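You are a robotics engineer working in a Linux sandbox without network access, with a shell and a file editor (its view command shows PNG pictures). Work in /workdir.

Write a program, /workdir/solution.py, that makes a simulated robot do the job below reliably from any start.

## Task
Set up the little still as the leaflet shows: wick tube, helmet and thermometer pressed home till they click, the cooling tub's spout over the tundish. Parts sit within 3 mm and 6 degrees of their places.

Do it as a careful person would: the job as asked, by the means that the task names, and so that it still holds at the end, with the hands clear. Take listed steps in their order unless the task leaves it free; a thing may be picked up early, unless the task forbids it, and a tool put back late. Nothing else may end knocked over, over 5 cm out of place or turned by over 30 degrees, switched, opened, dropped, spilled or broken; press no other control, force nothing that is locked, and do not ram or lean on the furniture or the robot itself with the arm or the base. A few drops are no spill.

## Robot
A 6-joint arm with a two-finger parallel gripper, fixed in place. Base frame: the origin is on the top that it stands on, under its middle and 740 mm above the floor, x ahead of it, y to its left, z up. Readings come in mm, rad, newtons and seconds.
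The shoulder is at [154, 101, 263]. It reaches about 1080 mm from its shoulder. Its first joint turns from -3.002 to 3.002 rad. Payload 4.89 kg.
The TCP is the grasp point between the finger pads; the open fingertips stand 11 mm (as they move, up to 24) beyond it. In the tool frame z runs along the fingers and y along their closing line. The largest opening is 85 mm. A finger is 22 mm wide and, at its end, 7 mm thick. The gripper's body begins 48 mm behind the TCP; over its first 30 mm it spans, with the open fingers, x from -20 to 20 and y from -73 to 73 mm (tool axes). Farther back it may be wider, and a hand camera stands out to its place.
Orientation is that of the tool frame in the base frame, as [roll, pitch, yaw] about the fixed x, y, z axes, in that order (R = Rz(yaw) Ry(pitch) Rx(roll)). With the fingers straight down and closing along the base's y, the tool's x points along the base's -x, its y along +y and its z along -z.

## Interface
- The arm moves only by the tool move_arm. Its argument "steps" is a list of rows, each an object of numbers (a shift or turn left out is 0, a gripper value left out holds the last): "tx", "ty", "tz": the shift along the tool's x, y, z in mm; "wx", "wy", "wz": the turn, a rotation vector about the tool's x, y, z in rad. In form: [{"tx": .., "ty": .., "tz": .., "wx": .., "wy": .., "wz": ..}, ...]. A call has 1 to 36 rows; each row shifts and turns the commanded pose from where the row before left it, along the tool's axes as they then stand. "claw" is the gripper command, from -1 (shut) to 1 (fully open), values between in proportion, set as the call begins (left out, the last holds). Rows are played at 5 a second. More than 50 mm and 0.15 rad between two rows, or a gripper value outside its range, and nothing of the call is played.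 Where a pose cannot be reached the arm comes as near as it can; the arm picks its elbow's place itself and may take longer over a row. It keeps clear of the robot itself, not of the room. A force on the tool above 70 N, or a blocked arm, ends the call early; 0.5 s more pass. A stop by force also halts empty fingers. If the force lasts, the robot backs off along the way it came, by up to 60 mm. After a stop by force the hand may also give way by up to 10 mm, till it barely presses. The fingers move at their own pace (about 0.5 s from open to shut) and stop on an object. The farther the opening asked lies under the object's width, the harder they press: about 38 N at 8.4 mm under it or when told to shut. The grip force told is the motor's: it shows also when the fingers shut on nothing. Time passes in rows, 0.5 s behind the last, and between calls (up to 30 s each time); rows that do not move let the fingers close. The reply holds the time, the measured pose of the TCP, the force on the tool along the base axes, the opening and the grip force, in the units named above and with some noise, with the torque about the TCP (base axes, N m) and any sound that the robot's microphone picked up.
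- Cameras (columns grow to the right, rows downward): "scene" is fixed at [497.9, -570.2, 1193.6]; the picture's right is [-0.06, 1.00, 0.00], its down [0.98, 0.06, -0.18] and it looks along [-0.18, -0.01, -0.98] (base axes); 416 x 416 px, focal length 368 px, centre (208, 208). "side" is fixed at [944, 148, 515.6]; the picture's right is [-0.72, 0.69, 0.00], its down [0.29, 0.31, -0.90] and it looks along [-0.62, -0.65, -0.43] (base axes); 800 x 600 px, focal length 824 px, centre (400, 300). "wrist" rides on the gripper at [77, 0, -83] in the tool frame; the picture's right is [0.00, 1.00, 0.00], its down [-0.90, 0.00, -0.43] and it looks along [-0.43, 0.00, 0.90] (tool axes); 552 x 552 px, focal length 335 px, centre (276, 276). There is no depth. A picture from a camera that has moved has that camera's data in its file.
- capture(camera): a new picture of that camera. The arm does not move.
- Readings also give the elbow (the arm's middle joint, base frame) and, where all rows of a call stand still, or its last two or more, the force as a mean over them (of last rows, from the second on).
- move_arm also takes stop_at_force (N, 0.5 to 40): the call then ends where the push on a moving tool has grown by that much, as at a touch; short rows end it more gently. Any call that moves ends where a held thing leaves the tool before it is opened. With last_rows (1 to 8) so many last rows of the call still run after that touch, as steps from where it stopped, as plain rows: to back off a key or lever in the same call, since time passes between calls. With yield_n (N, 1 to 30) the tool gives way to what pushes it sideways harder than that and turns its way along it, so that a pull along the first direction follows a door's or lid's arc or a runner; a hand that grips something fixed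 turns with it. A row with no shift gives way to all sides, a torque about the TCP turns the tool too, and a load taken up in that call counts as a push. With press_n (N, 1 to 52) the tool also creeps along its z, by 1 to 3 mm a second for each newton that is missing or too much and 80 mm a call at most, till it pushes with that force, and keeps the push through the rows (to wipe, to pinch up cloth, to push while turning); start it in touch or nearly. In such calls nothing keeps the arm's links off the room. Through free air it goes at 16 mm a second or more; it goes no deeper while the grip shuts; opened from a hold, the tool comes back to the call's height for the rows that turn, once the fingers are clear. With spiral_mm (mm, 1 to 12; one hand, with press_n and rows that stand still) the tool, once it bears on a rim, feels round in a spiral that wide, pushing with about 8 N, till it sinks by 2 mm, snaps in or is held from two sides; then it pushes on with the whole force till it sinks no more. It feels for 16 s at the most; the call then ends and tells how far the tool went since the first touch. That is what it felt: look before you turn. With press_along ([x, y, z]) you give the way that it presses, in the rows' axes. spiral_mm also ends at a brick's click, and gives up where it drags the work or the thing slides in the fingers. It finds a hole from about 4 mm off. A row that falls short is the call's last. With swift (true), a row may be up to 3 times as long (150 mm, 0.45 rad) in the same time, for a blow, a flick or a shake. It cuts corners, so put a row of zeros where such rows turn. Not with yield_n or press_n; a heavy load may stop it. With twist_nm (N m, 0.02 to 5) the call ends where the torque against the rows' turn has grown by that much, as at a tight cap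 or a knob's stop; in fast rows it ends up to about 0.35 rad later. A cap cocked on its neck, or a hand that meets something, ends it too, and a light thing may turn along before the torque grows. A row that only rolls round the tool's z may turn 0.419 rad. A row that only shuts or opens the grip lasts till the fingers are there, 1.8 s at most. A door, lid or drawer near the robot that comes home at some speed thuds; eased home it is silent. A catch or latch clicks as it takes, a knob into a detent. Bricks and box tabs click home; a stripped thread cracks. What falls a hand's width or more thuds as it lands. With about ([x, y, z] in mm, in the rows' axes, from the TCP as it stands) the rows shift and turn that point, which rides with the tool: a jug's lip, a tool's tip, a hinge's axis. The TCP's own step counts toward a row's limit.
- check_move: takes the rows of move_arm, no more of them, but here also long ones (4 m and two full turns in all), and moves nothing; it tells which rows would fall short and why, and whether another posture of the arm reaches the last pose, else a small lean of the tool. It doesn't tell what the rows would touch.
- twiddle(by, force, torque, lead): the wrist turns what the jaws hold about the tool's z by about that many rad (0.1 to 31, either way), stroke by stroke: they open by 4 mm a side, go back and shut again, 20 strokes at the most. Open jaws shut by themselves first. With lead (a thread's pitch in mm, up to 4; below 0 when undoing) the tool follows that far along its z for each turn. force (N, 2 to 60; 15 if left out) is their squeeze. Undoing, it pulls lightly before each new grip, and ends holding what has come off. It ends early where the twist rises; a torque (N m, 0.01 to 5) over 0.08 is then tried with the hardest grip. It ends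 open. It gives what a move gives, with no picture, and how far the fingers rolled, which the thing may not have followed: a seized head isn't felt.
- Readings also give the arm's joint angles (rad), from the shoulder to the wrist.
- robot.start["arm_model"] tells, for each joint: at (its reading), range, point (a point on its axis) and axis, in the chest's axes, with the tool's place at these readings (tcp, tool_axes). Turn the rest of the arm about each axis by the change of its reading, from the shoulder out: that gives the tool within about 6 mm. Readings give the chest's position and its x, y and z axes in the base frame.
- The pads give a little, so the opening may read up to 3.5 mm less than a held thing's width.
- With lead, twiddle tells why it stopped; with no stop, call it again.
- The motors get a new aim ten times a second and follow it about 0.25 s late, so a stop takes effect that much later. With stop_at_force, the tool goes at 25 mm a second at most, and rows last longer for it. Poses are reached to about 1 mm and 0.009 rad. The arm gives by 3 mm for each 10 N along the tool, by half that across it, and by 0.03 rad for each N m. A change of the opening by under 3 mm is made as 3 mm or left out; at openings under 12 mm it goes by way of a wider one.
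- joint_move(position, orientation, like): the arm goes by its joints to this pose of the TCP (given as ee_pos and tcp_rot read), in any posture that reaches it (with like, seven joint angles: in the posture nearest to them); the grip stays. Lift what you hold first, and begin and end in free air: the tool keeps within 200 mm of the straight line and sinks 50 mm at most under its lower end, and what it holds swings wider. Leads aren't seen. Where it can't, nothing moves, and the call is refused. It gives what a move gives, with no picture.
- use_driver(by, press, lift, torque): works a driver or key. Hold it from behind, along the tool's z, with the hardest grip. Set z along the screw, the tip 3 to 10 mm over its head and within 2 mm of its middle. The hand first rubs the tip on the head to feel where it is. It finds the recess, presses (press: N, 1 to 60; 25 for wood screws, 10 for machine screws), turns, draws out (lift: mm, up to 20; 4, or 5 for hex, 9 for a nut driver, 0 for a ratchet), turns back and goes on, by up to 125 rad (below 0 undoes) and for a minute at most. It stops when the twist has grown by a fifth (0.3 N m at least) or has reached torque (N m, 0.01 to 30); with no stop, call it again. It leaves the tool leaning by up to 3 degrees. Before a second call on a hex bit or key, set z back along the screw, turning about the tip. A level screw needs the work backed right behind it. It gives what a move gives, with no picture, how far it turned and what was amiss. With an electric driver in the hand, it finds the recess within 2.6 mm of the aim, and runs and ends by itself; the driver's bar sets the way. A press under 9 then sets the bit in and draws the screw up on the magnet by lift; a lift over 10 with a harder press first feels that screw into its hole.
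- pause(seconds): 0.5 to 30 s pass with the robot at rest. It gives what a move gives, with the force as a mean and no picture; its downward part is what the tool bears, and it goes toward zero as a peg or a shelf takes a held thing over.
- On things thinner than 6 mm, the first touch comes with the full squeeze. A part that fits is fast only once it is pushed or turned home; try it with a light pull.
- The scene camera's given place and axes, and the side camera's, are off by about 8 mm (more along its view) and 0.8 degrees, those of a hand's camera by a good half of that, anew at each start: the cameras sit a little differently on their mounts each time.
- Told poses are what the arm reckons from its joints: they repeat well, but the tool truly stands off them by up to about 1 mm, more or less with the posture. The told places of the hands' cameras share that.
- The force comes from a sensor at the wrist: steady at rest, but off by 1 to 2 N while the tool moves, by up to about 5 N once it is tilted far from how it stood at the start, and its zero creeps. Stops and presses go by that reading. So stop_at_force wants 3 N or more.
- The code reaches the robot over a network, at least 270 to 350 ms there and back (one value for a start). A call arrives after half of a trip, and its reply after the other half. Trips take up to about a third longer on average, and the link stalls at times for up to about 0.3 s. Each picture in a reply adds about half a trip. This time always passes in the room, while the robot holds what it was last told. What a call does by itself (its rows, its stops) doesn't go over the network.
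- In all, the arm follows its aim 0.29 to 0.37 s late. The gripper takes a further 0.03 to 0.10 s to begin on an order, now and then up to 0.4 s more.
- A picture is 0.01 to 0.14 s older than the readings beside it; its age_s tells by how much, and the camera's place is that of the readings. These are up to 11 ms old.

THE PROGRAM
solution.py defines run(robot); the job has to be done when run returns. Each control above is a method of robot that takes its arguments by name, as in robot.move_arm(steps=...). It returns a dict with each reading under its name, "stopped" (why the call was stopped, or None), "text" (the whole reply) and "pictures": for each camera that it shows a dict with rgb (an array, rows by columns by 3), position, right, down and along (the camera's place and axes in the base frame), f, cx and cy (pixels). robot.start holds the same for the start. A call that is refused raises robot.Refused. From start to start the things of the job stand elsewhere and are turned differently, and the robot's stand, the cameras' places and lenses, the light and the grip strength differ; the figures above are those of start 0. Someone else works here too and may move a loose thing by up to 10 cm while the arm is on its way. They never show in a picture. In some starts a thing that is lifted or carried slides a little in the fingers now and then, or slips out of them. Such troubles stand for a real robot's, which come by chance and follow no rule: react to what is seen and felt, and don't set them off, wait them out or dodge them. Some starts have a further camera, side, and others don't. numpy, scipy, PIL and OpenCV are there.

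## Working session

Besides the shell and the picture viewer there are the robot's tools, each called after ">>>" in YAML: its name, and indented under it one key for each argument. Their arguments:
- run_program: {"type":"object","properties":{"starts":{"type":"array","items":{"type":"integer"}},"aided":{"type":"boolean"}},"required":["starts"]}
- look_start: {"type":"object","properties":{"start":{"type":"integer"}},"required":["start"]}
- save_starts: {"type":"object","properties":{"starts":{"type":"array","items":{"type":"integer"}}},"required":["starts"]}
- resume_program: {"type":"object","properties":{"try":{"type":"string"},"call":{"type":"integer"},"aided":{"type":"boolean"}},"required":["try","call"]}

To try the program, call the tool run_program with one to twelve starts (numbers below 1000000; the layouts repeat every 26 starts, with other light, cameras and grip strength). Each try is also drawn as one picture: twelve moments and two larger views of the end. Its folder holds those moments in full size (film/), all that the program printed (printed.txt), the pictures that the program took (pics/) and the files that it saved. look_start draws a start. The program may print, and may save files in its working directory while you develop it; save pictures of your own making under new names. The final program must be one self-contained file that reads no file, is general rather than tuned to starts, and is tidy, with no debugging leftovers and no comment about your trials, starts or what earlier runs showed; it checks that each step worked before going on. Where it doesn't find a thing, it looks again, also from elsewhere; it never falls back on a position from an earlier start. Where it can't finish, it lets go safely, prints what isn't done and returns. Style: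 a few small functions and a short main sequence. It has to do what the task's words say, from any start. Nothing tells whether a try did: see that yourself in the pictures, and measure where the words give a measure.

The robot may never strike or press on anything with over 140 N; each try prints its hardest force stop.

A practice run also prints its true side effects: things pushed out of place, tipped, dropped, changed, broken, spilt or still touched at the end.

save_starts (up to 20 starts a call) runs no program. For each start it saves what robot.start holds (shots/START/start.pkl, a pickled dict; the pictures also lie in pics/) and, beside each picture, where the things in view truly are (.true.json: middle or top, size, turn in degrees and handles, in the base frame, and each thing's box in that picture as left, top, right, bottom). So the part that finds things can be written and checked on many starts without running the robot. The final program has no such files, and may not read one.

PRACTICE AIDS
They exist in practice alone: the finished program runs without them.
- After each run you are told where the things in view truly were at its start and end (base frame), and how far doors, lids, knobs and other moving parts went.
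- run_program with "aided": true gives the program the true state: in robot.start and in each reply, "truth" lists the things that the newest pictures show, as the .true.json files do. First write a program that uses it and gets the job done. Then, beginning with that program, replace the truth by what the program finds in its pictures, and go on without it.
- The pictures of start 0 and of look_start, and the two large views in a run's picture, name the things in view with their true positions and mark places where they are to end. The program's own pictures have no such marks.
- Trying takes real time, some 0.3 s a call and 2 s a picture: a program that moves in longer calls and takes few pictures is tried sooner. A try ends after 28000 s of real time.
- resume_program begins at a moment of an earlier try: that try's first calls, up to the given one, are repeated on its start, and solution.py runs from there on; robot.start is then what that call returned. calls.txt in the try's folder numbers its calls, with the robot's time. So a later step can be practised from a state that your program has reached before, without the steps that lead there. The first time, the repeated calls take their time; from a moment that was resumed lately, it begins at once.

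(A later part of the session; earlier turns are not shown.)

```bash
cd /workdir && cat src/a_head.py src/b_model.py src/c_parts.py
```

```text
"""Sets up the little still in the leaflet's order.

Every part has a surface model. The wrist camera, calibrated on the base board, fits these
models to edges and colours; grasps and paths are chosen clear of everything that was found.
Lengths are in mm, angles in rad, and poses are 4 x 4 matrices in the robot's base frame.
"""
import copy
import heapq
import itertools
from contextlib import suppress
from dataclasses import dataclass, replace
from functools import cache

import cv2
import numpy as np
from scipy import ndimage
from scipy.optimize import linear_sum_assignment
from scipy.spatial import ConvexHull, KDTree
from scipy.spatial.transform import Rotation

UP = np.array([0.0, 0.0, 1.0])


class Trouble(Exception):
    """A step did not work out."""


# ---------------------------------------------------------------- poses

def frame(at=(0, 0, 0), turn=(0, 0, 0)):
    """The pose at a point, turned by a rotation vector."""
    pose = np.eye(4)
    pose[:3, :3] = cv2.Rodrigues(np.array(turn, float))[0]
    pose[:3, 3] = at
    return pose


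def spin(angle):
    return frame(turn=(0, 0, angle))


def pitch(angle):
    return frame(turn=(0, angle, 0))


def raised(pose, height):
    return frame((0, 0, height)) @ pose


def backed(tool, distance):
    return tool @ frame((0, 0, -distance))


def apply(pose, points):
    return np.asarray(points) @ pose[:3, :3].T + pose[:3, 3]


def inverse(pose):
    return np.linalg.inv(pose)


def unit(vectors):
    return vectors / (np.linalg.norm(vectors, axis=-1, keepdims=True) + 1e-12)


def turn_between(a, b):
    """The rotation vector from pose a to pose b, in a's axes."""
    return cv2.Rodrigues(a[:3, :3].T @ b[:3, :3])[0].ravel()


def apart(a, b):
    """The distance and the angle between two poses."""
    return np.linalg.norm(a[:3, 3] - b[:3, 3]), np.linalg.norm(turn_between(a, b))


def tilt_of(pose):
    return np.arccos(np.clip(pose[2, 2], -1, 1))


def heading(vector):
    return np.arctan2(vector[1], vector[0])


def wrap(angle, period=2 * np.pi):
    return (angle + period / 2) % period - period / 2


def spread(weights, count):
    """Indices of `count` samples, evenly spread by weight."""
    total = np.cumsum(weights)
    return np.searchsorted(total, (np.arange(count) + 0.5) / count * total[-1])


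# ---------------------------------------------------------------- surface models

WOOD, BROWN, COPPER, BRASS, PALE, GREEN, BLUE, DARK = range(8)


def resample(path, step):
    """Points along a polyline, its corners kept, and the leg that each gap belongs to."""
    path = np.array(path, float)
    counts = np.ceil(np.linalg.norm(np.diff(path, axis=0), axis=1) / step).astype(int)
    points = [np.linspace(a, b, n, endpoint=False) for a, b, n in zip(path, path[1:], counts)]
    return np.vstack(points + [path[-1:]]), np.repeat(np.arange(len(counts)), counts)


def lathe(profile, paint, at=(0, 0, 0), step=0.8):
    """A (radius, height) profile turned round z; `paint` is one colour, or one for each leg."""
    points, legs = resample(profile, step)
    angle = np.linspace(0, 2 * np.pi, max(24, int(2 * np.pi * points[:, 0].max() / step)) + 1)
    radius, height = points[:, :1], points[:, 1:]
    grid = np.dstack([radius * np.cos(angle), radius * np.sin(angle), height + 0 * angle])
    return grid + at, np.broadcast_to(paint, len(profile) - 1)[legs]


def tube(path, radius, paint, across=(0, 1, 0)):
    """A round tube along a path that never runs in the direction `across`."""
    points, _ = resample(path, 0.8)
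    along = unit(np.gradient(points, axis=0))
    u = unit(np.cross(along, across))
    angle = np.linspace(0, 2 * np.pi, 25)[:, None]
    ring = u[:, None] * np.cos(angle) + np.cross(along, u)[:, None] * np.sin(angle)
    return points[:, None] + radius * ring, np.full(len(points) - 1, paint)


def slab(length, width, height, paint, pose=np.eye(4), bevel=0.1, step=2.0):
    """A box that stands on the xy plane of `pose`."""
    half = np.array([length, width]) / 2
    outline, _ = resample(np.array([(1, 1), (-1, 1), (-1, -1), (1, -1), (1, 1)]) * half, step)
    middle = half.min() - 0.1
    rows, _ = resample([(middle, 0), (0, 0), (0, height - bevel), (bevel, height), (middle, height)], step)
    grid = np.array([np.c_[outline * (1 - inset / half), np.full(len(outline), z)] for inset, z in rows])
    return apply(pose, grid), np.full(len(rows) - 1, paint)


def facets(grid, paint):
    """The faces of a closed grid, and its edges with the normals on either side."""
    cross = np.cross(grid[:-1, 1:] - grid[1:, :-1], grid[1:, 1:] - grid[:-1, :-1])
    normal = unit(cross)
    paint = np.broadcast_to(paint[:, None], normal.shape[:2])
    centre = (grid[:-1, 1:] + grid[1:, :-1] + grid[1:, 1:] + grid[:-1, :-1]) / 4
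    faces = np.dstack([centre, normal, np.linalg.norm(cross, axis=2) / 2, paint])
    rings = np.dstack([grid[1:-1, :-1], grid[1:-1, 1:], normal[:-1], normal[1:], paint[:-1] != paint[1:]])
    ribs = np.dstack([grid[:-1, :-1], grid[1:, :-1], normal, np.roll(normal, 1, axis=1), 0 * paint])
    edges = np.vstack([rings.reshape(-1, 13), ribs.reshape(-1, 13)])
    marked = (np.sum(edges[:, 6:9] * edges[:, 9:12], axis=1) < 1 - 1e-6) | (edges[:, 12] > 0)
    return faces.reshape(-1, 8), edges[marked].astype(np.float32)


class Shape:
    """A rigid surface: tells its distance, its outline and colours as seen from a point, and what it hides."""

    def __init__(self, *pieces):
        faces, edges = (np.vstack(group) for group in zip(*(facets(*piece) for piece in pieces)))
        self.read_faces(faces)
        self.read_edges(edges)
        self.lugs = self.portion(lambda points: self.distance(apply(spin(2.6), points)) > 1.5)
        self.round = not len(self.lugs.faces)

    def read_faces(self, faces):
        points = faces[:, :3]
        self.middle, self.half = (points.max(0) + points.min(0)) / 2, np.ptp(points, axis=0) / 2
        self.centroid = np.average(points, axis=0, weights=faces[:, 6])
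        self.reach = np.linalg.norm(points - self.middle, axis=1).max()
        self.hull = points[ConvexHull(points).vertices]
        self.spacing = 2 + self.reach / 30
        spaced = np.unique((points // self.spacing) @ (1e6, 1e3, 1), return_index=True)[1]
        self.cloud, self.cloud_paints = points[spaced], faces[spaced, 7].astype(int)
        shuffled = faces[np.random.default_rng(0).permutation(len(faces))]
        paints = shuffled[:, 7].astype(int)
        self.faces = shuffled[spread(shuffled[:, 6] / np.sqrt(np.bincount(paints, shuffled[:, 6])[paints]), 400)]
        self.grain = max(1.0, self.reach / 75)
        self.low = points.min(0) - 8 * self.grain
        cells = np.rint((points - self.low) / self.grain).astype(int)
        self.solid = np.zeros(cells.max(0) + 9, bool)
        self.solid[tuple(cells.T)] = True
        self.field = ndimage.distance_transform_edt(~self.solid, self.grain).astype(np.float32)

    def read_edges(self, edges):
        self.at = (edges[:, :3] + edges[:, 3:6]) / 2
        self.run = edges[:, 3:6] - edges[:, :3]
        self.sides = np.stack([edges[:, 6:9], edges[:, 9:12]])
        self.planes = np.sum(self.sides * self.at, axis=2)
        self.crease = (np.sum(self.sides[0] * self.sides[1], axis=1) < 0.85) | (edges[:, 12] > 0)

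    def portion(self, wanted):
        """The same solid, with only the outline and the faces at the wanted points."""
        part, keep = copy.copy(self), wanted(self.at)
        part.at, part.run, part.crease = self.at[keep], self.run[keep], self.crease[keep]
        part.sides, part.planes = self.sides[:, keep], self.planes[:, keep]
        part.faces = self.faces[wanted(self.faces[:, :3])]
        return part

    def distance(self, points):
        """How far points lie from the surface. This and the next methods work in the shape's own frame."""
        cells = (points - self.low) / self.grain
        inside = np.clip(cells, 0, np.subtract(self.solid.shape, 1))
        beyond = np.linalg.norm(cells - inside, axis=1) * self.grain
        return np.hypot(ndimage.map_coordinates(self.field, inside.T, order=1), beyond)

    def hides(self, points, eye):
        """Which points lie behind the surface."""
        rays = eye - points + 1e-6
        walls = (self.middle + np.outer((-1, 1), self.half + self.grain)[:, None] - points) / rays
        first, last = walls.min(axis=0).max(axis=1, initial=0), walls.max(axis=0).min(axis=1, initial=1)
        hidden = first < last
        if hidden.any():
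            starts = (points + first[:, None] * rays - self.low)[hidden] / self.grain + 0.5
            runs = ((last - first)[:, None] * rays)[hidden] / self.grain
            shares = np.linspace(0, 1, int(np.abs(runs).max() / 0.6) + 2, dtype=np.float32)[1:, None, None]
            cells = (starts.T.astype(np.float32) + shares * runs.T.astype(np.float32)).astype(np.int32)
            hidden[hidden] = self.solid[cells[:, 0], cells[:, 1], cells[:, 2]].any(axis=0)
        return hidden

    def outline(self, eye, count):
        """Points and directions along the rims and limbs that show."""
        front = self.sides @ eye.astype(np.float32) > self.planes
        drawn = np.flatnonzero((front[0] != front[1]) | (self.crease & front[0]))
        drawn = drawn[spread(np.linalg.norm(self.run[drawn], axis=1), count)] if len(drawn) else drawn
        lifted = self.at[drawn] + 1.5 * self.grain * unit(self.sides[0, drawn] + self.sides[1, drawn])
        drawn = drawn[~self.hides(lifted, eye)]
        return self.at[drawn], unit(self.run[drawn])

    def patches(self, eye, up, count):
        """Points and paints on the faces that show, but for pale walls: they mirror the table."""
        faces = self.faces[:count]
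        facing = np.sum(faces[:, 3:6] * unit(eye - faces[:, :3]), axis=1)
        faces = faces[(facing > 0.3) & ((faces[:, 7] != PALE) | (faces[:, 3:6] @ up > 0.3))]
        faces = faces[~self.hides(faces[:, :3] + 1.5 * self.grain * faces[:, 3:6], eye)]
        return faces[:, :3], faces[:, 7].astype(int)


# ---------------------------------------------------------------- the still's parts

ROUND = 24
BURNER_RING, PEDESTAL, FLASK_RING = (-72.5, 12.8, 0), (87.5, 12.8, 0), (87.5, -47.2, 0)


def ring(inner, outer, low, high, paint, at=(0, 0, 0), chamfer=1.0):
    profile = [(outer, low), (outer, high), (inner + chamfer, high), (inner, high - chamfer), (inner, low)]
    return lathe(profile, paint, at)


def threefold(radius):
    return [(radius * np.cos(a), radius * np.sin(a), 0) for a in np.radians((90, 210, 330))]


def board_shape():
    screws = [lathe([(4.1, 16), (4.1, 17.7), (0, 17.7)], PALE, (x, y, 0)) for x in (-125.6, 125.6) for y in (-65.5, 65.5)]
    sockets = [ring(3.8, 7.9, 16, 25, BRASS, np.add(at, BURNER_RING)) for at in threefold(46)]
    pedestal = lathe([(20.8, 16), (12.7, 28), (12.7, 88.4), (33.6, 88.4), (33.6, 99), (31.1, 99), (29.6, 97.5),
                      (29.6, 92.3), (0, 92.3)], [BROWN] * 2 + [BRASS] * 6, PEDESTAL)
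    return Shape(slab(274.5, 153.6, 16.2, BROWN, bevel=1.2), pedestal, *screws, *sockets,
                 ring(23.1, 27, 16, 22, BRASS, BURNER_RING), ring(19.4, 23.1, 16, 22, BRASS, FLASK_RING))


def rack_shape():
    sockets = [ring(outer - 4.5, outer, 8, top, WOOD, (x, -59.8, 0))
               for x, outer, top in ((-4, 7.2, 19), (51, 8.9, 13), (101, 8.4, 19), (169, 8.2, 18.5))]
    return Shape(slab(219, 105, 8, WOOD, frame((86, -32, 0)), 0.5, 1.5), *sockets,
                 ring(5, 9.7, 8, 58, WOOD), ring(5, 9.7, 8, 27.5, WOOD, (160, 0, 0)))


def leaflet_shape():
    sheet = frame((0, -96.5, 0), (1.083, 0, 0)) @ frame((0, 151, -3))
    plan = slab(110, 66, 1, COPPER, sheet @ frame((141, -101.5, 3)), step=3)
    prop = slab(390, 256, 3, PALE, frame((0, 68, 127), (1.77, 0, 0)), step=3)
    return Shape(slab(420, 302, 3, PALE, sheet, step=3), slab(420, 193, 2, PALE, step=3), plan, prop)


def stand_shape():
    """The robot's own plate, foot and mast."""
    return Shape(slab(280, 359, 38, DARK, frame((13, -39, 66)), step=5),
                 lathe([(135, 0), (135, 66)], DARK, step=5),
                 lathe([(85, 100), (85, 340), (0, 340)], DARK, (60, 0, 0), step=5),
                 lathe([(27, 100), (27, 800), (0, 800)], DARK, (-85, -180, 0), step=5))


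def wall_shape():
    return Shape(slab(2000, 20, 700, PALE, step=12))


def burner_shape():
    return Shape(lathe([(0, 0), (21, 0), (22, 1), (22, 20), (9.6, 26.5), (9.6, 31), (5.5, 31), (4.5, 29.6),
                        (4.5, 24), (0, 24)], PALE))


def wick_shape():
    return Shape(lathe([(0, 0), (3, 0), (4, 1), (4, 5.4), (8, 5.4), (8, 14.8), (2.8, 14.8), (2.8, 19), (0, 19)],
                       [BRASS] * 6 + [PALE] * 2, step=0.5))


def trivet_shape():
    legs = [lathe([(0, 0), (2, 0), (3, 1), (3, 62)], DARK, at) for at in threefold(46)]
    return Shape(lathe([(37, 62), (50, 62), (50, 70), (39, 70), (37, 68), (37, 62)], DARK), *legs)


def boiler_shape():
    return Shape(lathe([(0, 0), (34, 0), (36, 2), (36, 6), (45.5, 6), (49, 16), (49, 24.4), (49.6, 25), (49, 25.6),
                        (48.5, 36), (42, 48), (28, 57), (28, 72), (24.5, 72), (23, 70.5), (23, 54), (20, 54),
                        (20, 40), (0, 20)], COPPER))


def sieve_shape():
    return Shape(lathe([(0, 0), (22, 0), (22, 3), (2.9, 3), (2.9, 20.4), (6, 20.4), (6, 31), (0, 31)], PALE))


def helmet_shape():
    return Shape(lathe([(0, 0), (21, 0), (22.4, 1.5), (22.4, 8), (25, 8), (28.5, 16), (29.6, 24), (27.5, 34),
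                        (21.8, 44.2), (10.1, 52.5), (10.1, 70), (8, 70), (5, 66.8), (5, 52), (0, 52)],
                       [COPPER] * 9 + [BRASS] * 5))


def flask_shape():
    return Shape(lathe([(0, 0), (17.8, 0), (18, 1.5), (18, 26), (9, 36.3), (9, 44), (4.8, 44), (4.8, 30), (0, 30)], GREEN))


def tundish_shape():
    return Shape(lathe([(0, 0), (2.7, 0), (3.7, 1.5), (3.7, 12.8), (15.2, 22.6), (15.2, 31.1), (13.3, 31.1),
                        (13.3, 23.5), (1.7, 12.3), (0, 12.3)], [PALE] * 5 + [BLUE] + [PALE] * 3, step=0.6))


def tub_shape():
    body = lathe([(0, 0), (28, 0), (29, 1), (29, 68), (26.9, 68), (26.9, 6), (26.3, 4.3), (25, 3.3), (23, 3), (0, 3)],
                 [PALE] * 4 + [BLUE] * 5)
    spout = tube([(29, 0, 16.2), (54.6, 0, 14.8), (58.4, 0, 13.3), (59.8, 0, 10), (59.8, 0, 5.2)], 3, BRASS)
    return Shape(body, spout, ring(3.5, 8.5, 3, 10.5, BRASS, chamfer=2.4))


def worm_shape():
    turns = np.linspace(0, 4, 49)
    helix = np.c_[18.1 * np.cos(2 * np.pi * turns), 18.1 * np.sin(2 * np.pi * turns), 13.6 + 9.9 * turns]
    collar = lathe([(0, 58), (3, 58), (3, 63.3), (10.1, 63.3), (10.1, 84), (8, 84), (5, 80.8), (5, 66), (0, 66)],
                   [COPPER] * 2 + [BRASS] * 6)
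    return Shape(collar, tube([(0, 0, 10.8), *helix, (0, 0, 58.5)], 2.8, COPPER, UP),
                 lathe([(0, 0), (2, 0), (3, 1), (3, 12), (0, 13)], COPPER))


def pipe_shape():
    head = lathe([(0, 0), (3.5, 0), (4.3, 1), (4.3, 32.5), (7.5, 32.5), (7.5, 57.5), (4, 57.5), (2.5, 55.8),
                  (2.5, 46.5), (0, 46.5)], [COPPER] * 3 + [BRASS] * 6)
    bend = [(6, 0, 38.8), (60, 0, 42.7), (150.8, 0, 22.7), (156.5, 0, 18.5), (160, 0, 10.8), (160, 0, -31.5)]
    return Shape(head, tube(bend, 4.35, COPPER))


def thermometer_shape():
    return Shape(lathe([(0, 0), (1.4, 0), (2, 0.8), (2, 11), (14, 14), (14, 24), (0, 24)], PALE, step=0.6))


@dataclass(eq=False)
class Thing:
    """Something on the table; for a part, also how it is held and where it belongs."""
    name: str
    shape: Shape
    grips: list = ()            # (pose whose y is the closing line, width, drawback)
    base: "Thing" = None        # what it is put on
    seat: tuple = (0, 0, 0)     # where its foot belongs, in the base's frame
    entry: float = 0.0          # how deep it sinks into its seat
    slack: float = 3.0          # if it first bears higher over its seat than this, it is on a rim
    fold: int = ROUND           # in how many turns about its axis it fits
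    facing: float = 0.0         # its turn on its base
    bridges_to: "Thing" = None  # what takes its other end
    clicks: bool = False
    top: float = 0.0            # the height of its flat top, if parts may lie on it
    holder: bool = False        # whether loose parts may stand in its sockets
    printed: bool = False       # whether it shows pictures in every paint
    pose: np.ndarray = None
    lost_at: np.ndarray = None  # where it was last, while its pose is not known
    seated: bool = False
    tries: int = 0

    @property
    def middle(self):
        return apply(self.pose, self.shape.middle)

    @property
    def crown(self):
        """The top of its axis, in its own frame."""
        return UP * (self.shape.middle[2] + self.shape.half[2])

    @property
    def due(self):
        """Whether all that it is to rest on is in place."""
        return all(host.seated for host in (self.base, self.bridges_to) if host)

    @property
    def home(self):
        """The pose in which it belongs."""
        at = apply(self.base.pose, self.seat)
        toward = self.bridges_to.home[:3, 3] - at if self.bridges_to else self.base.pose[:3, 0]
        return frame(at) @ spin(heading(toward) + self.facing)

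    def lose(self):
        self.lost_at, self.pose = self.middle, None

    def likenesses(self, pose):
        """The poses that are as good as this one."""
        return np.array([pose @ spin(2 * np.pi * k / self.fold) for k in range(self.fold)])

    def nearest(self, pose, wanted):
        """Of the poses that are as good as this one, the one nearest to the wanted one."""
        turn = heading((inverse(pose) @ wanted)[:3, 0])
        return pose @ spin(turn if self.fold == ROUND else turn - wrap(turn, 2 * np.pi / self.fold))


def waist(height, width, drawback=0.0, turn=0.0):
    """A grip across a part's axis."""
    return frame((0, 0, height), (0, 0, turn)), width, drawback


def ends(length, drawback=6.0):
    """A grip along a part's axis."""
    return frame((0, 0, length / 2), (np.pi / 2, 0, 0)), length, drawback


def still_parts(board):
    """The parts in the leaflet's order."""
    circle = np.radians(np.arange(0, 360, 15))
    on_ring = [(spin(turn) @ frame((0, 42.8, 66)) @ spin(flip), 14.5, 0) for turn in circle[:8] for flip in (0, np.pi)]
    on_ring += [(spin(turn) @ frame((0, 43.5, 66), (flip, 0, 0)), 8, 4) for turn in circle[2:7:2] for flip in (-np.pi / 2, np.pi / 2)]
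    spout_in_sight = [waist(54, 58, 1.5 + 1.5 * np.cos(turn), turn) for turn in circle]
    on_bend = [(frame((x, 0, z), (0, slope, 0)) @ spin(flip) @ frame(turn=(roll, 0, 0)) @ pitch(np.pi / 2), 8.8, drawback)
               for x, z, slope, drawback in ((62, 42.2, 0, 0), (44, 41.5, -0.07, 0.3), (80, 38.3, 0.217, 0.5), (120, 29.5, 0.217, 3))
               for flip in (0, np.pi) for roll in circle[::6] if x != 62 or abs(np.sin(roll)) < 0.5]
    burner = Thing("burner", burner_shape(), [waist(14, 44), ends(31)], board, (*BURNER_RING[:2], 16), 6)
    wick = Thing("wick tube", wick_shape(), [waist(9.8, 16), ends(19)], burner, (0, 0, 26), 5, clicks=True)
    trivet = Thing("trivet", trivet_shape(), on_ring, board, (*BURNER_RING[:2], 16), 9, fold=3)
    boiler = Thing("boiler", boiler_shape(), [waist(66, 56), waist(3, 72, 12)], trivet, (0, 0, 64), 6)
    sieve = Thing("sieve", sieve_shape(), [waist(26, 12), waist(1.5, 44, 8)], boiler, (0, 0, 54), 18)
    helmet = Thing("helmet", helmet_shape(), [waist(62, 20), waist(24, 59, 2)], boiler, (0, 0, 62), 23, 6, clicks=True)
    flask = Thing("flask", flask_shape(), [waist(19, 36), ends(44)], board, (*FLASK_RING[:2], 16), 6)
    tundish = Thing("tundish", tundish_shape(), [waist(26, 30)], flask, (0, 0, 30), 14)
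    tub = Thing("tub", tub_shape(), spout_in_sight, board, (*PEDESTAL[:2], 92), 7, fold=1, facing=-np.pi / 2)
    worm = Thing("worm", worm_shape(), [waist(75, 20.4), waist(33, 42, 2)], tub, (0, 0, 4), 65)
    pipe = Thing("swan neck", pipe_shape(), on_bend, helmet, (0, 0, 51.5), 18, 6, fold=1, bridges_to=worm)
    thermometer = Thing("thermometer", thermometer_shape(), [waist(19, 28)], pipe, (0, 0, 46.5), 11, 9.5, clicks=True)
    return [burner, wick, trivet, boiler, sieve, helmet, flask, tundish, tub, worm, pipe, thermometer]
```

```bash
cd /workdir && cat src/d_view.py src/e_find.py
```

```text
# ---------------------------------------------------------------- pictures

TWISTS = np.diag([1, 1, 1, 0.03, 0.03, 0.03])
ON_TABLE = TWISTS[[0, 1, 5]]


def packed(image, kind=np.uint8):
    """A map in whole 255ths, to save memory."""
    return np.rint(255 * image).astype(kind)


def sample(image, pixels):
    """Bilinear samples of a packed map at (..., 2) pixel places; 0 outside of it."""
    places = pixels.reshape(-1, pixels.shape[-2], 2).astype(np.float32)
    values = cv2.remap(image, places, None, cv2.INTER_LINEAR)
    return values.reshape(pixels.shape[:-1] + image.shape[2:]) / np.float32(255)


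# For each paint, the mean and the spread of (hue, saturation, brightness) against the table's wood.
TONES = np.array([[(0.01, 0.00, -0.1), (0.03, 0.05, 0.45)],
                  [(0.11, -0.07, -0.35), (0.03, 0.07, 0.35)],
                  [(0.36, 0.28, -0.8), (0.14, 0.17, 0.55)],
                  [(-0.06, 0.45, -0.5), (0.07, 0.22, 0.5)],
                  [(-0.04, -0.25, 0.1), (0.035, 0.07, 0.4)],
                  [(-0.55, 0.12, -0.5), (0.22, 0.10, 0.5)],
                  [(-0.12, -0.55, -1.0), (0.13, 0.17, 0.6)],
                  [(0.00, -0.22, -1.2), (0.04, 0.11, 0.45)]], np.float32)


def tones(rgb):
    """Hue, saturation and brightness, on scales where light and colour cast only shift them."""
    red, green, blue = np.moveaxis(np.log(rgb + 8), -1, 0)
    return np.stack([red - green - 0.42 * (green - blue), green - blue, (red + green + blue) / 3], axis=-1)


def wood_colour(rgb):
    """The table's colour: of the warm colours that fill much of a picture, the yellowest."""
    pixels = rgb[::2, ::2].reshape(-1, 3).astype(np.float32)
    red, green, blue = pixels.T
    pixels = pixels[(red < 246) & (green > 60) & (green > 1.2 * blue) & (red > green)]
    hue, saturation, _ = tones(pixels).T
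    alike = hue < np.percentile(hue, 40)
    for _ in range(3):
        alike = np.hypot((hue - np.median(hue[alike])) / 0.03, (saturation - np.median(saturation[alike])) / 0.07) < 1
    return np.median(pixels[alike], axis=0)


def paint_map(rgb, wood):
    """How likely each pixel shows each paint; overexposed channels are read as wood would have them."""
    glare = np.clip(1.1 * cv2.medianBlur(rgb[..., 2].copy(), 121), 225, 252)
    rgb = cv2.GaussianBlur(rgb.astype(np.float32), (0, 0), 0.8)
    for channel in (1, 0):
        burnt = (rgb[..., channel] > 246) & (rgb[..., 2] < glare)
        rgb[burnt, channel] = np.maximum(rgb[burnt, channel], rgb[burnt, channel + 1] * wood[channel] / wood[channel + 1])
    shades = tones(rgb) - tones(wood)
    odds = np.dstack([(1 + (shades - mean) ** 2 @ width ** -2 / 8) ** -5.5 / width.prod() for mean, width in TONES])
    return odds / odds.sum(axis=-1, keepdims=True)


def lenient(paints):
    """Glints and reflections mix paints up, so whatever isn't wood counts a little for each of them."""
    return 0.8 * paints + 0.2 * paints[..., COPPER:].sum(axis=-1, keepdims=True)


def edge_field(rgb):
    """Edge strength, 0 to 1 whatever the contrast, as a vector at twice the edge's angle."""
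    lab = cv2.cvtColor(rgb.astype(np.float32) / 255, cv2.COLOR_RGB2Lab)
    lab = np.dstack([cv2.GaussianBlur(lab[..., 0], (0, 0), 0.6), 1.3 * cv2.GaussianBlur(lab[..., 1:], (0, 0), 0.9)])
    gx, gy = (cv2.Scharr(lab, -1, dx, 1 - dx) / 32 for dx in (1, 0))
    field = np.dstack([(gx * gx - gy * gy).sum(2), 2 * (gx * gy).sum(2)])
    size = np.sqrt(np.hypot(field[..., 0], field[..., 1]))
    local = cv2.GaussianBlur(cv2.dilate(size, np.ones((3, 3))), (0, 0), 1.5)
    return field / (local[..., None] ** 2 + 1.5 ** 2)


def hidden(points, eye, things):
    """Which points lie behind any of the things."""
    behind, rays = np.zeros(len(points), bool), unit(eye - points)
    for thing in things:
        away = eye - thing.middle
        if away @ away - np.max(rays @ away) ** 2 < thing.shape.reach ** 2:
            back = inverse(thing.pose)
            behind |= thing.shape.hides(apply(back, points + 2 * rays), apply(back, eye))
    return behind


class View:
    """One picture, with its camera's pose and the maps that models are matched against."""

    def __init__(self, picture, mount=None, opening=None, wood=None):
        self.rgb, self.focal = picture["rgb"], picture["f"]
        self.centre = np.array([picture["cx"], picture["cy"]]) - 0.5
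        self.told = frame(picture["position"])
        self.told[:3, :3] = Rotation.from_matrix(np.transpose([picture[k] for k in ("right", "down", "along")])).as_matrix()
        self.mount = np.eye(4) if mount is None else mount
        self.wood = wood_colour(self.rgb) if wood is None else wood
        self.edges, self.paints = packed(edge_field(self.rgb), np.int16), packed(paint_map(self.rgb, self.wood))
        self.soft_edges = cv2.GaussianBlur(3 * self.edges // 2, (0, 0), 1.0)
        self.free = packed(np.ones(self.rgb.shape[:2]))
        if opening is not None:
            self.blank_hand(opening)

    def blank_hand(self, opening):
        """Takes the gripper out of the picture."""
        for corners in hand_corners(opening, 6):
            pixels = self.pixels(apply(inverse(LENS @ self.mount), corners))
            cv2.fillConvexPoly(self.free, cv2.convexHull(np.clip(pixels, -4000, 4000).astype(np.int32)), 0)
        self.free = cv2.erode(self.free, np.ones((5, 5)))

    @property
    def pose(self):
        return self.told @ self.mount

    def pixels(self, points):
        """Where points in the camera's own frame show."""
        return self.focal * points[..., :2] / np.maximum(points[..., 2:], 1) + self.centre

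    def project(self, points):
        return self.pixels(apply(inverse(self.pose), points))

    def scale(self, point):
        """Pixels to the mm at a point."""
        return self.focal / np.linalg.norm(point - self.pose[:3, 3])

    def open_to(self, points, others):
        """Which points show in this picture, past the gripper and the other things."""
        if not len(points):
            return np.zeros(0, bool)
        return (sample(self.free, self.project(points)[None])[0] > 0.99) & ~hidden(points, self.pose[:3, 3], others)

    def outline(self, shape, pose, others, count):
        """A placed shape's outline points that show, and their normals in the picture."""
        points, runs = shape.outline(apply(inverse(pose), self.pose[:3, 3]), count)
        points, runs = apply(pose, points), runs @ pose[:3, :3].T
        seen = self.open_to(points, others)
        points, runs = points[seen], runs[seen]
        along = unit(self.project(points + 0.1 * runs) - self.project(points))
        return points, along[:, ::-1] * (1, -1)

    def patches(self, shape, pose, others, count):
        """A placed shape's surface points that show, and their paints."""
        points, paints = shape.patches(apply(inverse(pose), self.pose[:3, 3]), pose[2, :3], count)
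        points = apply(pose, points)
        seen = self.open_to(points, others)
        return points[seen], paints[seen]

    def unexplained(self, known):
        """The paint map without the paints that known things account for."""
        paints = self.paints * (self.free[..., None] > 0) / np.float32(255)
        for thing in known:
            pixels = np.rint(self.project(apply(thing.pose, thing.shape.cloud))).astype(int)
            inside = np.all((pixels >= 0) & (pixels < self.free.shape[::-1]), axis=1)
            marks = np.zeros(paints.shape, np.uint8)
            marks[(*pixels[inside].T[::-1], slice(None) if thing.printed else thing.shape.cloud_paints[inside])] = 1
            size = 3 + 2 * int(0.8 * thing.shape.spacing * self.scale(thing.middle))
            paints[cv2.dilate(marks, np.ones((size, size))) > 0] = 0
        return paints


def edge_match(field, pixels, normals):
    """How well the edges at these pixels run across the normals, -1 to 1."""
    doubled = np.c_[normals[:, 0] ** 2 - normals[:, 1] ** 2, 2 * normals[:, 0] * normals[:, 1]]
    return np.sum(sample(field, pixels) * doubled, axis=-1)


def edge_targets(view, points, normals, span):
    """For each outline point, the best edge within `span` pixels across it, and its strength."""
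    offsets = np.linspace(-1.5, 1.5, 25) * span
    pixels = view.project(points)
    match = edge_match(view.edges, pixels + offsets[:, None, None] * normals, normals)
    peaks = (match[1:-1] >= match[:-2]) & (match[1:-1] >= match[2:])
    merit = peaks * match[1:-1] * np.exp(-0.5 * (offsets[1:-1, None] / span) ** 2)
    best, each = merit.argmax(0), np.arange(len(points))
    before, top, after = (match[best + k, each] for k in range(3))
    shift = np.clip(0.5 * (after - before) / (2 * top - before - after + 1e-6), -0.5, 0.5)
    offset = offsets[best + 1] + shift * (offsets[1] - offsets[0])
    return pixels + offset[:, None] * normals, np.clip(merit.max(0), 0, 0.7)


def edge_pairs(shape, pose, views, others, count, span):
    """For each view that shows a shape: (view, outline points, normals, edges found, their strengths)."""
    outlines = [(view, *view.outline(shape, pose, others, count)) for view in views]
    return [(*outline, *edge_targets(*outline, span)) for outline in outlines if len(outline[1]) > 8]


def robust_step(misses, weights, softness, hold, gone):
    """The parameters that minimise `misses(parameters)`, outliers weighted down.

    `hold` pulls each parameter back to where it was before it had moved by `gone`.
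    """
    step = np.zeros(len(gone))
    base = misses(step)
    slope = np.transpose([(misses(0.01 * row) - base) / 0.01 for row in np.eye(len(step))])
    for _ in range(4):
        pull = slope.T * weights / (1 + ((base + slope @ step) / softness) ** 2)
        step = -np.linalg.solve(pull @ slope + np.diag(0.3 + hold + 0 * step), pull @ base + hold * gone)
    return step


def nudged(pose, twist, about):
    """A pose shifted by twist[:3] and turned by twist[3:] (base axes) about a point."""
    return frame(about + twist[:3], twist[3:]) @ frame(-about) @ pose


def fit(shape, pose, views, freedoms, others=(), spans=(4, 3, 2, 1.5, 1, 1), count=300, hold=0.0):
    """Moves a shape onto the pictures' edges; `freedoms` are the twists that it may follow."""
    gone = np.zeros(len(freedoms))
    for span in spans:
        about, pairs = apply(pose, shape.middle), edge_pairs(shape, pose, views, others, count, span)
        if not pairs:
            break

        def misses(step):
            move = nudged(np.eye(4), step @ freedoms, about)
            return np.concatenate([np.sum((view.project(apply(move, points)) - targets) * normals, axis=1)
                                   for view, points, normals, targets, _ in pairs])

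        step = robust_step(misses, np.concatenate([pair[4] for pair in pairs]), span / 2, np.asarray(hold), gone)
        pose, gone = nudged(pose, step @ freedoms, about), gone + step
    return pose


# ---------------------------------------------------------------- finding things

def grid(half_length, half_width, step):
    """Points on the xy plane, in rows and columns."""
    xs, ys = (step * np.arange(-(half // step), half // step + 1) for half in (half_length, half_width))
    return np.dstack([*np.meshgrid(xs, ys), np.zeros((len(ys), len(xs)))])


def floor_under(points, supports):
    """The height of the table, the rack or the board at these points."""
    height = np.zeros(points.shape[:-1])
    for support in supports:
        local = apply(inverse(support.pose), points) - support.shape.middle
        height[np.all(np.abs(local[..., :2]) < support.shape.half[:2], axis=-1)] = support.top
    return height


def sag(shape, down, cone):
    """Of the directions round `down`, the one that brings a lying shape's weight lowest, and by how much."""
    downs = unit(down + cone * np.vstack([np.zeros(3), np.random.default_rng(0).uniform(-1, 1, (400, 3))]))
    heights = np.max((shape.hull - shape.centroid) @ downs.T, axis=0)
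    return downs[heights.argmin()], heights[0] - heights.min()


def grounded(shape, down):
    """The pose of a shape on the xy plane, its middle over the origin, with this direction of its own pointing down."""
    pose = pitch(np.arccos(-down[2])) @ spin(-heading(down) * (down[2] > -1))
    return frame(-apply(pose, shape.middle) * (1, 1, 0) - UP * apply(pose, shape.hull)[:, 2].min()) @ pose


@cache
def rests(shape):
    """The ways in which a shape can lie on a level top, or very nearly; the upright one first."""
    found, tilts = [-UP], np.radians(np.arange(12, 193, 2))
    for roll in np.radians(np.arange(0, 1 if shape.round else 360, 30)):
        downs = apply(spin(roll), np.c_[np.sin(tilts), 0 * tilts, -np.cos(tilts)])
        heights = np.max((shape.hull - shape.centroid) @ downs.T, axis=0) + 0.1 * shape.reach * tilts
        for down in downs[3:-3][(heights == ndimage.minimum_filter1d(heights, 7))[3:-3]]:
            down = sag(shape, down, 0.04)[0]
            if sag(shape, down, 0.13)[1] < 1.4 and np.max(np.dot(found, down)) < 0.995:
                found.append(down)
    return [grounded(shape, down) for down in found]


def headings(shape, rest):
    """The turns about the vertical that are worth telling apart."""
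    if shape.round and abs(rest[2, 2]) > 0.99:
        return [0.0]
    return np.radians(np.arange(0, 360, 6 if shape.reach > 80 or (shape.reach > 50 and rest[2, 2] == 1) else 15))


@cache
def marks(shape, up):
    """Some points, with their paints, that show from above or aslant when this axis of the shape is up."""
    aside = unit(np.cross(up, (1, 2, 3)))
    eyes = [1e4 * apply(frame(turn=np.multiply(up, turn)), up + 0.7 * aside) for turn in np.arange(4) * np.pi / 2]
    points, paints = (np.concatenate(group) for group in zip(*(shape.patches(eye, up, 200) for eye in eyes)))
    chosen = spread(np.ones(len(points)), 48)
    return points[chosen], paints[chosen]


class Clues:
    """How much of each paint the pictures agree on, in level slices over a patch of the table."""

    def __init__(self, views, patch, half_sizes, step, known):
        self.patch, self.step, self.views = patch, step, views
        self.ground = apply(patch, grid(*half_sizes, step))
        self.ground[..., 2] = floor_under(self.ground, [thing for thing in known if thing.top])
        self.maps = [np.dstack([packed(lenient(view.unexplained(known))), view.free]) for view in views]
        self.slices = {}

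    def level(self, number):
        if number not in self.slices:
            points = self.ground + UP * number * 2 * self.step
            total = sum(sample(paints, view.project(points)) for view, paints in zip(self.views, self.maps))
            self.slices[number] = np.moveaxis(packed(total[..., :-1] / (total[..., -1:] + 0.5)), -1, 0).copy()
        return self.slices[number]

    def support(self, shape, rest):
        """For every spot, how well the paints there suit a shape that lies this way."""
        points, paints = marks(shape, tuple(rest[2, :3].round(3)))
        cells = np.rint(apply(rest, points) / self.step / (1, 1, 2)).astype(int)
        rows, columns = self.ground.shape[:2]
        rim = np.abs(cells).max()
        total = np.zeros((rows + 2 * rim, columns + 2 * rim), np.int16)
        for (x, y, z), paint in zip(cells, paints):
            total[rim - y:rim - y + rows, rim - x:rim - x + columns] += self.level(z)[paint]
        total = total[rim:rim + rows, rim:rim + columns] / np.float32(255 * len(cells))
        return packed(np.maximum(total - 0.6 * cv2.blur(total, (3 * rim, 3 * rim)), 0))

    def guesses(self, shape, ways, spots):
        """For the likeliest spots, the likeliest poses there."""
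        ways = [spin(turn) @ way for way in ways for turn in headings(shape, way)]
        maps = np.empty((len(ways), *self.ground.shape[:2]), np.uint8)
        for plane, way in zip(maps, ways):
            plane[:] = self.support(shape, way)
        best, near = maps.max(axis=0), int(shape.reach / self.step / 2) + 1
        least = max(8, best.max() / (spots + 1))
        for _ in range(spots):
            row, column = np.unravel_index(best.argmax(), best.shape)
            if best[row, column] < least:
                return
            window = np.s_[max(row - near, 0):row + near + 1, max(column - near, 0):column + near + 1]
            local = maps[(slice(None), *window)].reshape(len(ways), -1)
            places = self.ground[window].reshape(-1, 3)[local.argmax(axis=1)]
            yield [frame(places[k] - self.patch[:3, 3]) @ self.patch @ ways[k] for k in np.argsort(local.max(axis=1))[::-1][:240 // spots]]
            best[max(row - 2 * near, 0):row + 2 * near + 1, max(column - 2 * near, 0):column + 2 * near + 1] = 0


def agreement(shape, pose, views, others, shifts=np.zeros((1, 3))):
    """How well edges and paints bear a pose out, 0 to 1, for each of the shifts."""
    edges, paints = [np.zeros((len(shifts), 12))], [np.zeros((len(shifts), 4))]
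    for view in views:
        points, normals = view.outline(shape, pose, others, 120)
        if len(points):
            edges.append(edge_match(view.soft_edges, view.project(points + shifts[:, None]), normals))
        points, expected = view.patches(shape, pose, others, 100)
        if len(points):
            shown = lenient(sample(view.paints, view.project(points + shifts[:, None])))
            paints.append(shown[:, np.arange(len(points)), expected])
    return np.hstack(edges).mean(axis=1) * (0.3 + 0.7 * np.sqrt(np.hstack(paints).mean(axis=1)))


def calibrate(shape, pose, mount, views, spans):
    """Fits a shape's place on the table together with the camera mount that the views share."""
    for span in spans:
        for view in views:
            view.mount = mount
        about, pairs = apply(pose, shape.middle), edge_pairs(shape, pose, views, [], 900, span)

        def moved(step):
            return nudged(np.eye(4), step[:3] @ ON_TABLE, about), mount @ frame(step[3:6], step[6:] / 300)

        def misses(step):
            move, seat = moved(step)
            return np.concatenate([np.sum((view.pixels(apply(inverse(view.told @ seat) @ move, points)) - targets) * normals, axis=1)
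                                   for view, points, normals, targets, _ in pairs])

        move, mount = moved(robust_step(misses, np.concatenate([pair[4] for pair in pairs]), span / 2, 0, np.zeros(9)))
        pose = move @ pose
    return agreement(shape, pose, views, [])[0], pose, mount


def best_views(views, point, count=5):
    """The nearest of the views that show a point."""
    return sorted((view for view in views if view.open_to(point[None], [])[0]), key=lambda view: -view.scale(point))[:count]


def turned(shape, pose, views, others, widest=np.pi):
    """The pose turned about the shape's own axis, if its spout, legs or coil agree clearly better so."""
    if shape.round:
        return pose
    poses = [pose @ spin(turn) for turn in sorted(np.linspace(-widest, widest, 11 + 2 * int(40 * widest / np.pi)), key=abs)]
    scores = np.array([agreement(shape.lugs, pose, views, others)[0] for pose in poses])
    return poses[scores.argmax()] if scores.max() > scores[0] + 0.08 else pose


def upended(shape, pose, views, others):
    """The pose end over end, if the shape is much alike both ways and its rarer paint shows clearly better so."""
    flip = frame(shape.middle) @ pitch(np.pi) @ frame(-shape.middle)
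    if shape.distance(apply(flip, shape.cloud)).max() > 2.5:
        return pose
    main, gain = np.bincount(shape.cloud_paints).argmax(), 0.0
    for view, (sign, trial) in itertools.product(views, ((-1, pose), (1, pose @ flip))):
        points, paints = view.patches(shape, trial, others, 400)
        if len(points):
            shown = sample(view.paints, view.project(points)[None])[0]
            gain += sign * np.sum(shown[np.arange(len(points)), paints] - shown[:, main])
    return pose @ flip if gain > 7 * len(views) else pose


def combed(shape, views, patch, half_sizes, turns):
    """(agreement, pose) of the best of all upright poses on a patch."""
    shifts = grid(30, 30, 5).reshape(-1, 3) @ patch[:3, :3].T
    poses = [patch @ frame(at) @ spin(turn) for at in grid(*half_sizes, 60).reshape(-1, 3) for turn in turns]
    scores = np.array([agreement(shape, pose, views, [], shifts) for pose in poses])
    poses = [fit(shape, frame(shifts[scores[k].argmax()]) @ poses[k], views, ON_TABLE) for k in np.argsort(-scores.max(axis=1))[:8]]
    return max(((agreement(shape, pose, views, [])[0], pose) for pose in poses), key=lambda sighting: sighting[0])


def sightings(shape, clues, known, ways, spots):
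    """(agreement, pose) for the places where a shape may lie in one of these ways, the best first."""
    shifts = grid(3 * clues.step, 3 * clues.step, clues.step / 2).reshape(-1, 3)
    found = []
    for poses in clues.guesses(shape, ways, spots):
        views = best_views(clues.views, apply(poses[0], shape.middle))
        scores = np.array([agreement(shape, pose, views, known, shifts) for pose in poses])
        for k in np.argsort(-scores.max(axis=1))[:3]:
            pose = fit(shape, frame(shifts[scores[k].argmax()]) @ poses[k], views, ON_TABLE, known, (4, 3, 2, 1), 200)
            found.append((agreement(shape, pose, views, known)[0] * (1 if pose[2, 2] > 0.99 else 0.88), pose))
    return sorted(found, key=lambda sighting: -sighting[0])


def all_sightings(parts, clues, known, spots):
    """For each part its upright sightings, and tipped ones too unless an upright one is beyond doubt."""
    hunches = {}
    for part in parts:
        found = sightings(part.shape, clues, known, rests(part.shape)[:1], spots)
        if not found or found[0][0] < (0.7 if part.shape.round else 0.5):
            found += sightings(part.shape, clues, known, rests(part.shape)[1:], spots)
        hunches[part] = sorted(found, key=lambda sighting: -sighting[0])
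    return hunches


def refined(shape, pose, views, others):
    """A closer fit; a tipped thing may also lean and roll, given pictures from two sides."""
    if tilt_of(pose) > 0.1 and len(views) > 1:
        return fit(shape, pose, views, TWISTS, others, count=500, hold=(3, 3, 20, 10, 10, 3))
    return fit(shape, pose, views, ON_TABLE, others, count=500, hold=3)


def jogged(shape, pose, views, others, vigour=1.0):
    """The best of many fits from jogged poses: a thing may lean on another, and a coil fits in many false ways."""
    def merit(trial):
        return agreement(shape, trial, views, others)[0] + 0.02 * min(apply(trial, shape.hull)[:, 2].min() + 1, 0)

    chance, best = np.random.default_rng(0), merit(pose) + 0.05
    for size in np.linspace(vigour, 0.3, int(80 * vigour)):
        twist = size * chance.normal(size=6) * np.repeat((2, 5 / shape.reach), 3)
        trial = nudged(pose @ spin(chance.choice((0, 2)) * chance.normal()), twist, apply(pose, shape.middle))
        trial = fit(shape, trial, views, TWISTS, others, (4, 3, 2, 1.5, 1), 250, (3, 3, 10, 1, 1, 1))
        score = merit(trial)
        if score > best:
            pose, best = trial, score
    return pose


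def collides(shape, pose, things):
    """Whether a shape would be just where one of the things is, or one of the fittings on its top."""
    points = apply(pose, shape.cloud)
    return any(np.mean((thing.shape.distance(apply(inverse(thing.pose), points)) < 2.5) & (points[:, 2] > thing.top + 3)) > 0.12
               for thing in things if not thing.holder)


def share_out(hunches):
    """Pairs parts with places so that their sightings agree best on the whole; gives (part, agreement, pose)."""
    places, table = [], {}
    for row, (part, found) in enumerate(hunches.items()):
        for score, pose in found:
            middle = apply(pose, part.shape.middle)[:2]
            column = next((k for k, place in enumerate(places) if np.linalg.norm(place - middle) < 15), len(places))
            places[column:column + 1] = places[column:column + 1] or [middle]
            table.setdefault((row, column), (part, score, pose))
    gains = np.zeros((len(hunches), len(places)))
    for cell, (_, score, _) in table.items():
        gains[cell] = max(score, 0) ** 4
    return [table[cell] for cell in zip(*linear_sum_assignment(gains, maximize=True)) if cell in table]


def identify(missing, views, patch, half_sizes, known, need, spots):
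    """Gives a pose to those missing parts that show well enough on a patch; tells where the others may be."""
    if not missing:
        return []
    hunches = all_sightings(missing, Clues(views, patch, half_sizes, 3, known), known, spots)
    for part, score, pose in sorted(share_out(hunches), key=lambda share: -share[0].shape.reach):
        if score > need / 2:
            near = best_views(views, apply(pose, part.shape.middle))
            pose = upended(part.shape, turned(part.shape, pose, near, known), near, known)
            plain = refined(part.shape, pose, near, known)
            pose = jogged(part.shape, plain, near, known) if score < 0.5 and len(near) > 1 else plain
            score = max(agreement(part.shape, plain, near, known)[0], agreement(part.shape, pose, near, known)[0] - 0.09)
            if score > need and not collides(part.shape, pose, known):
                part.pose, known = pose, known + [part]
    left = [(score, part, pose) for part in missing if part.pose is None for score, pose in hunches[part]]
    return [apply(pose, part.shape.middle) for _, part, pose in sorted(left, key=lambda hunch: -hunch[0])
            if not collides(part.shape, pose, known)]
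```

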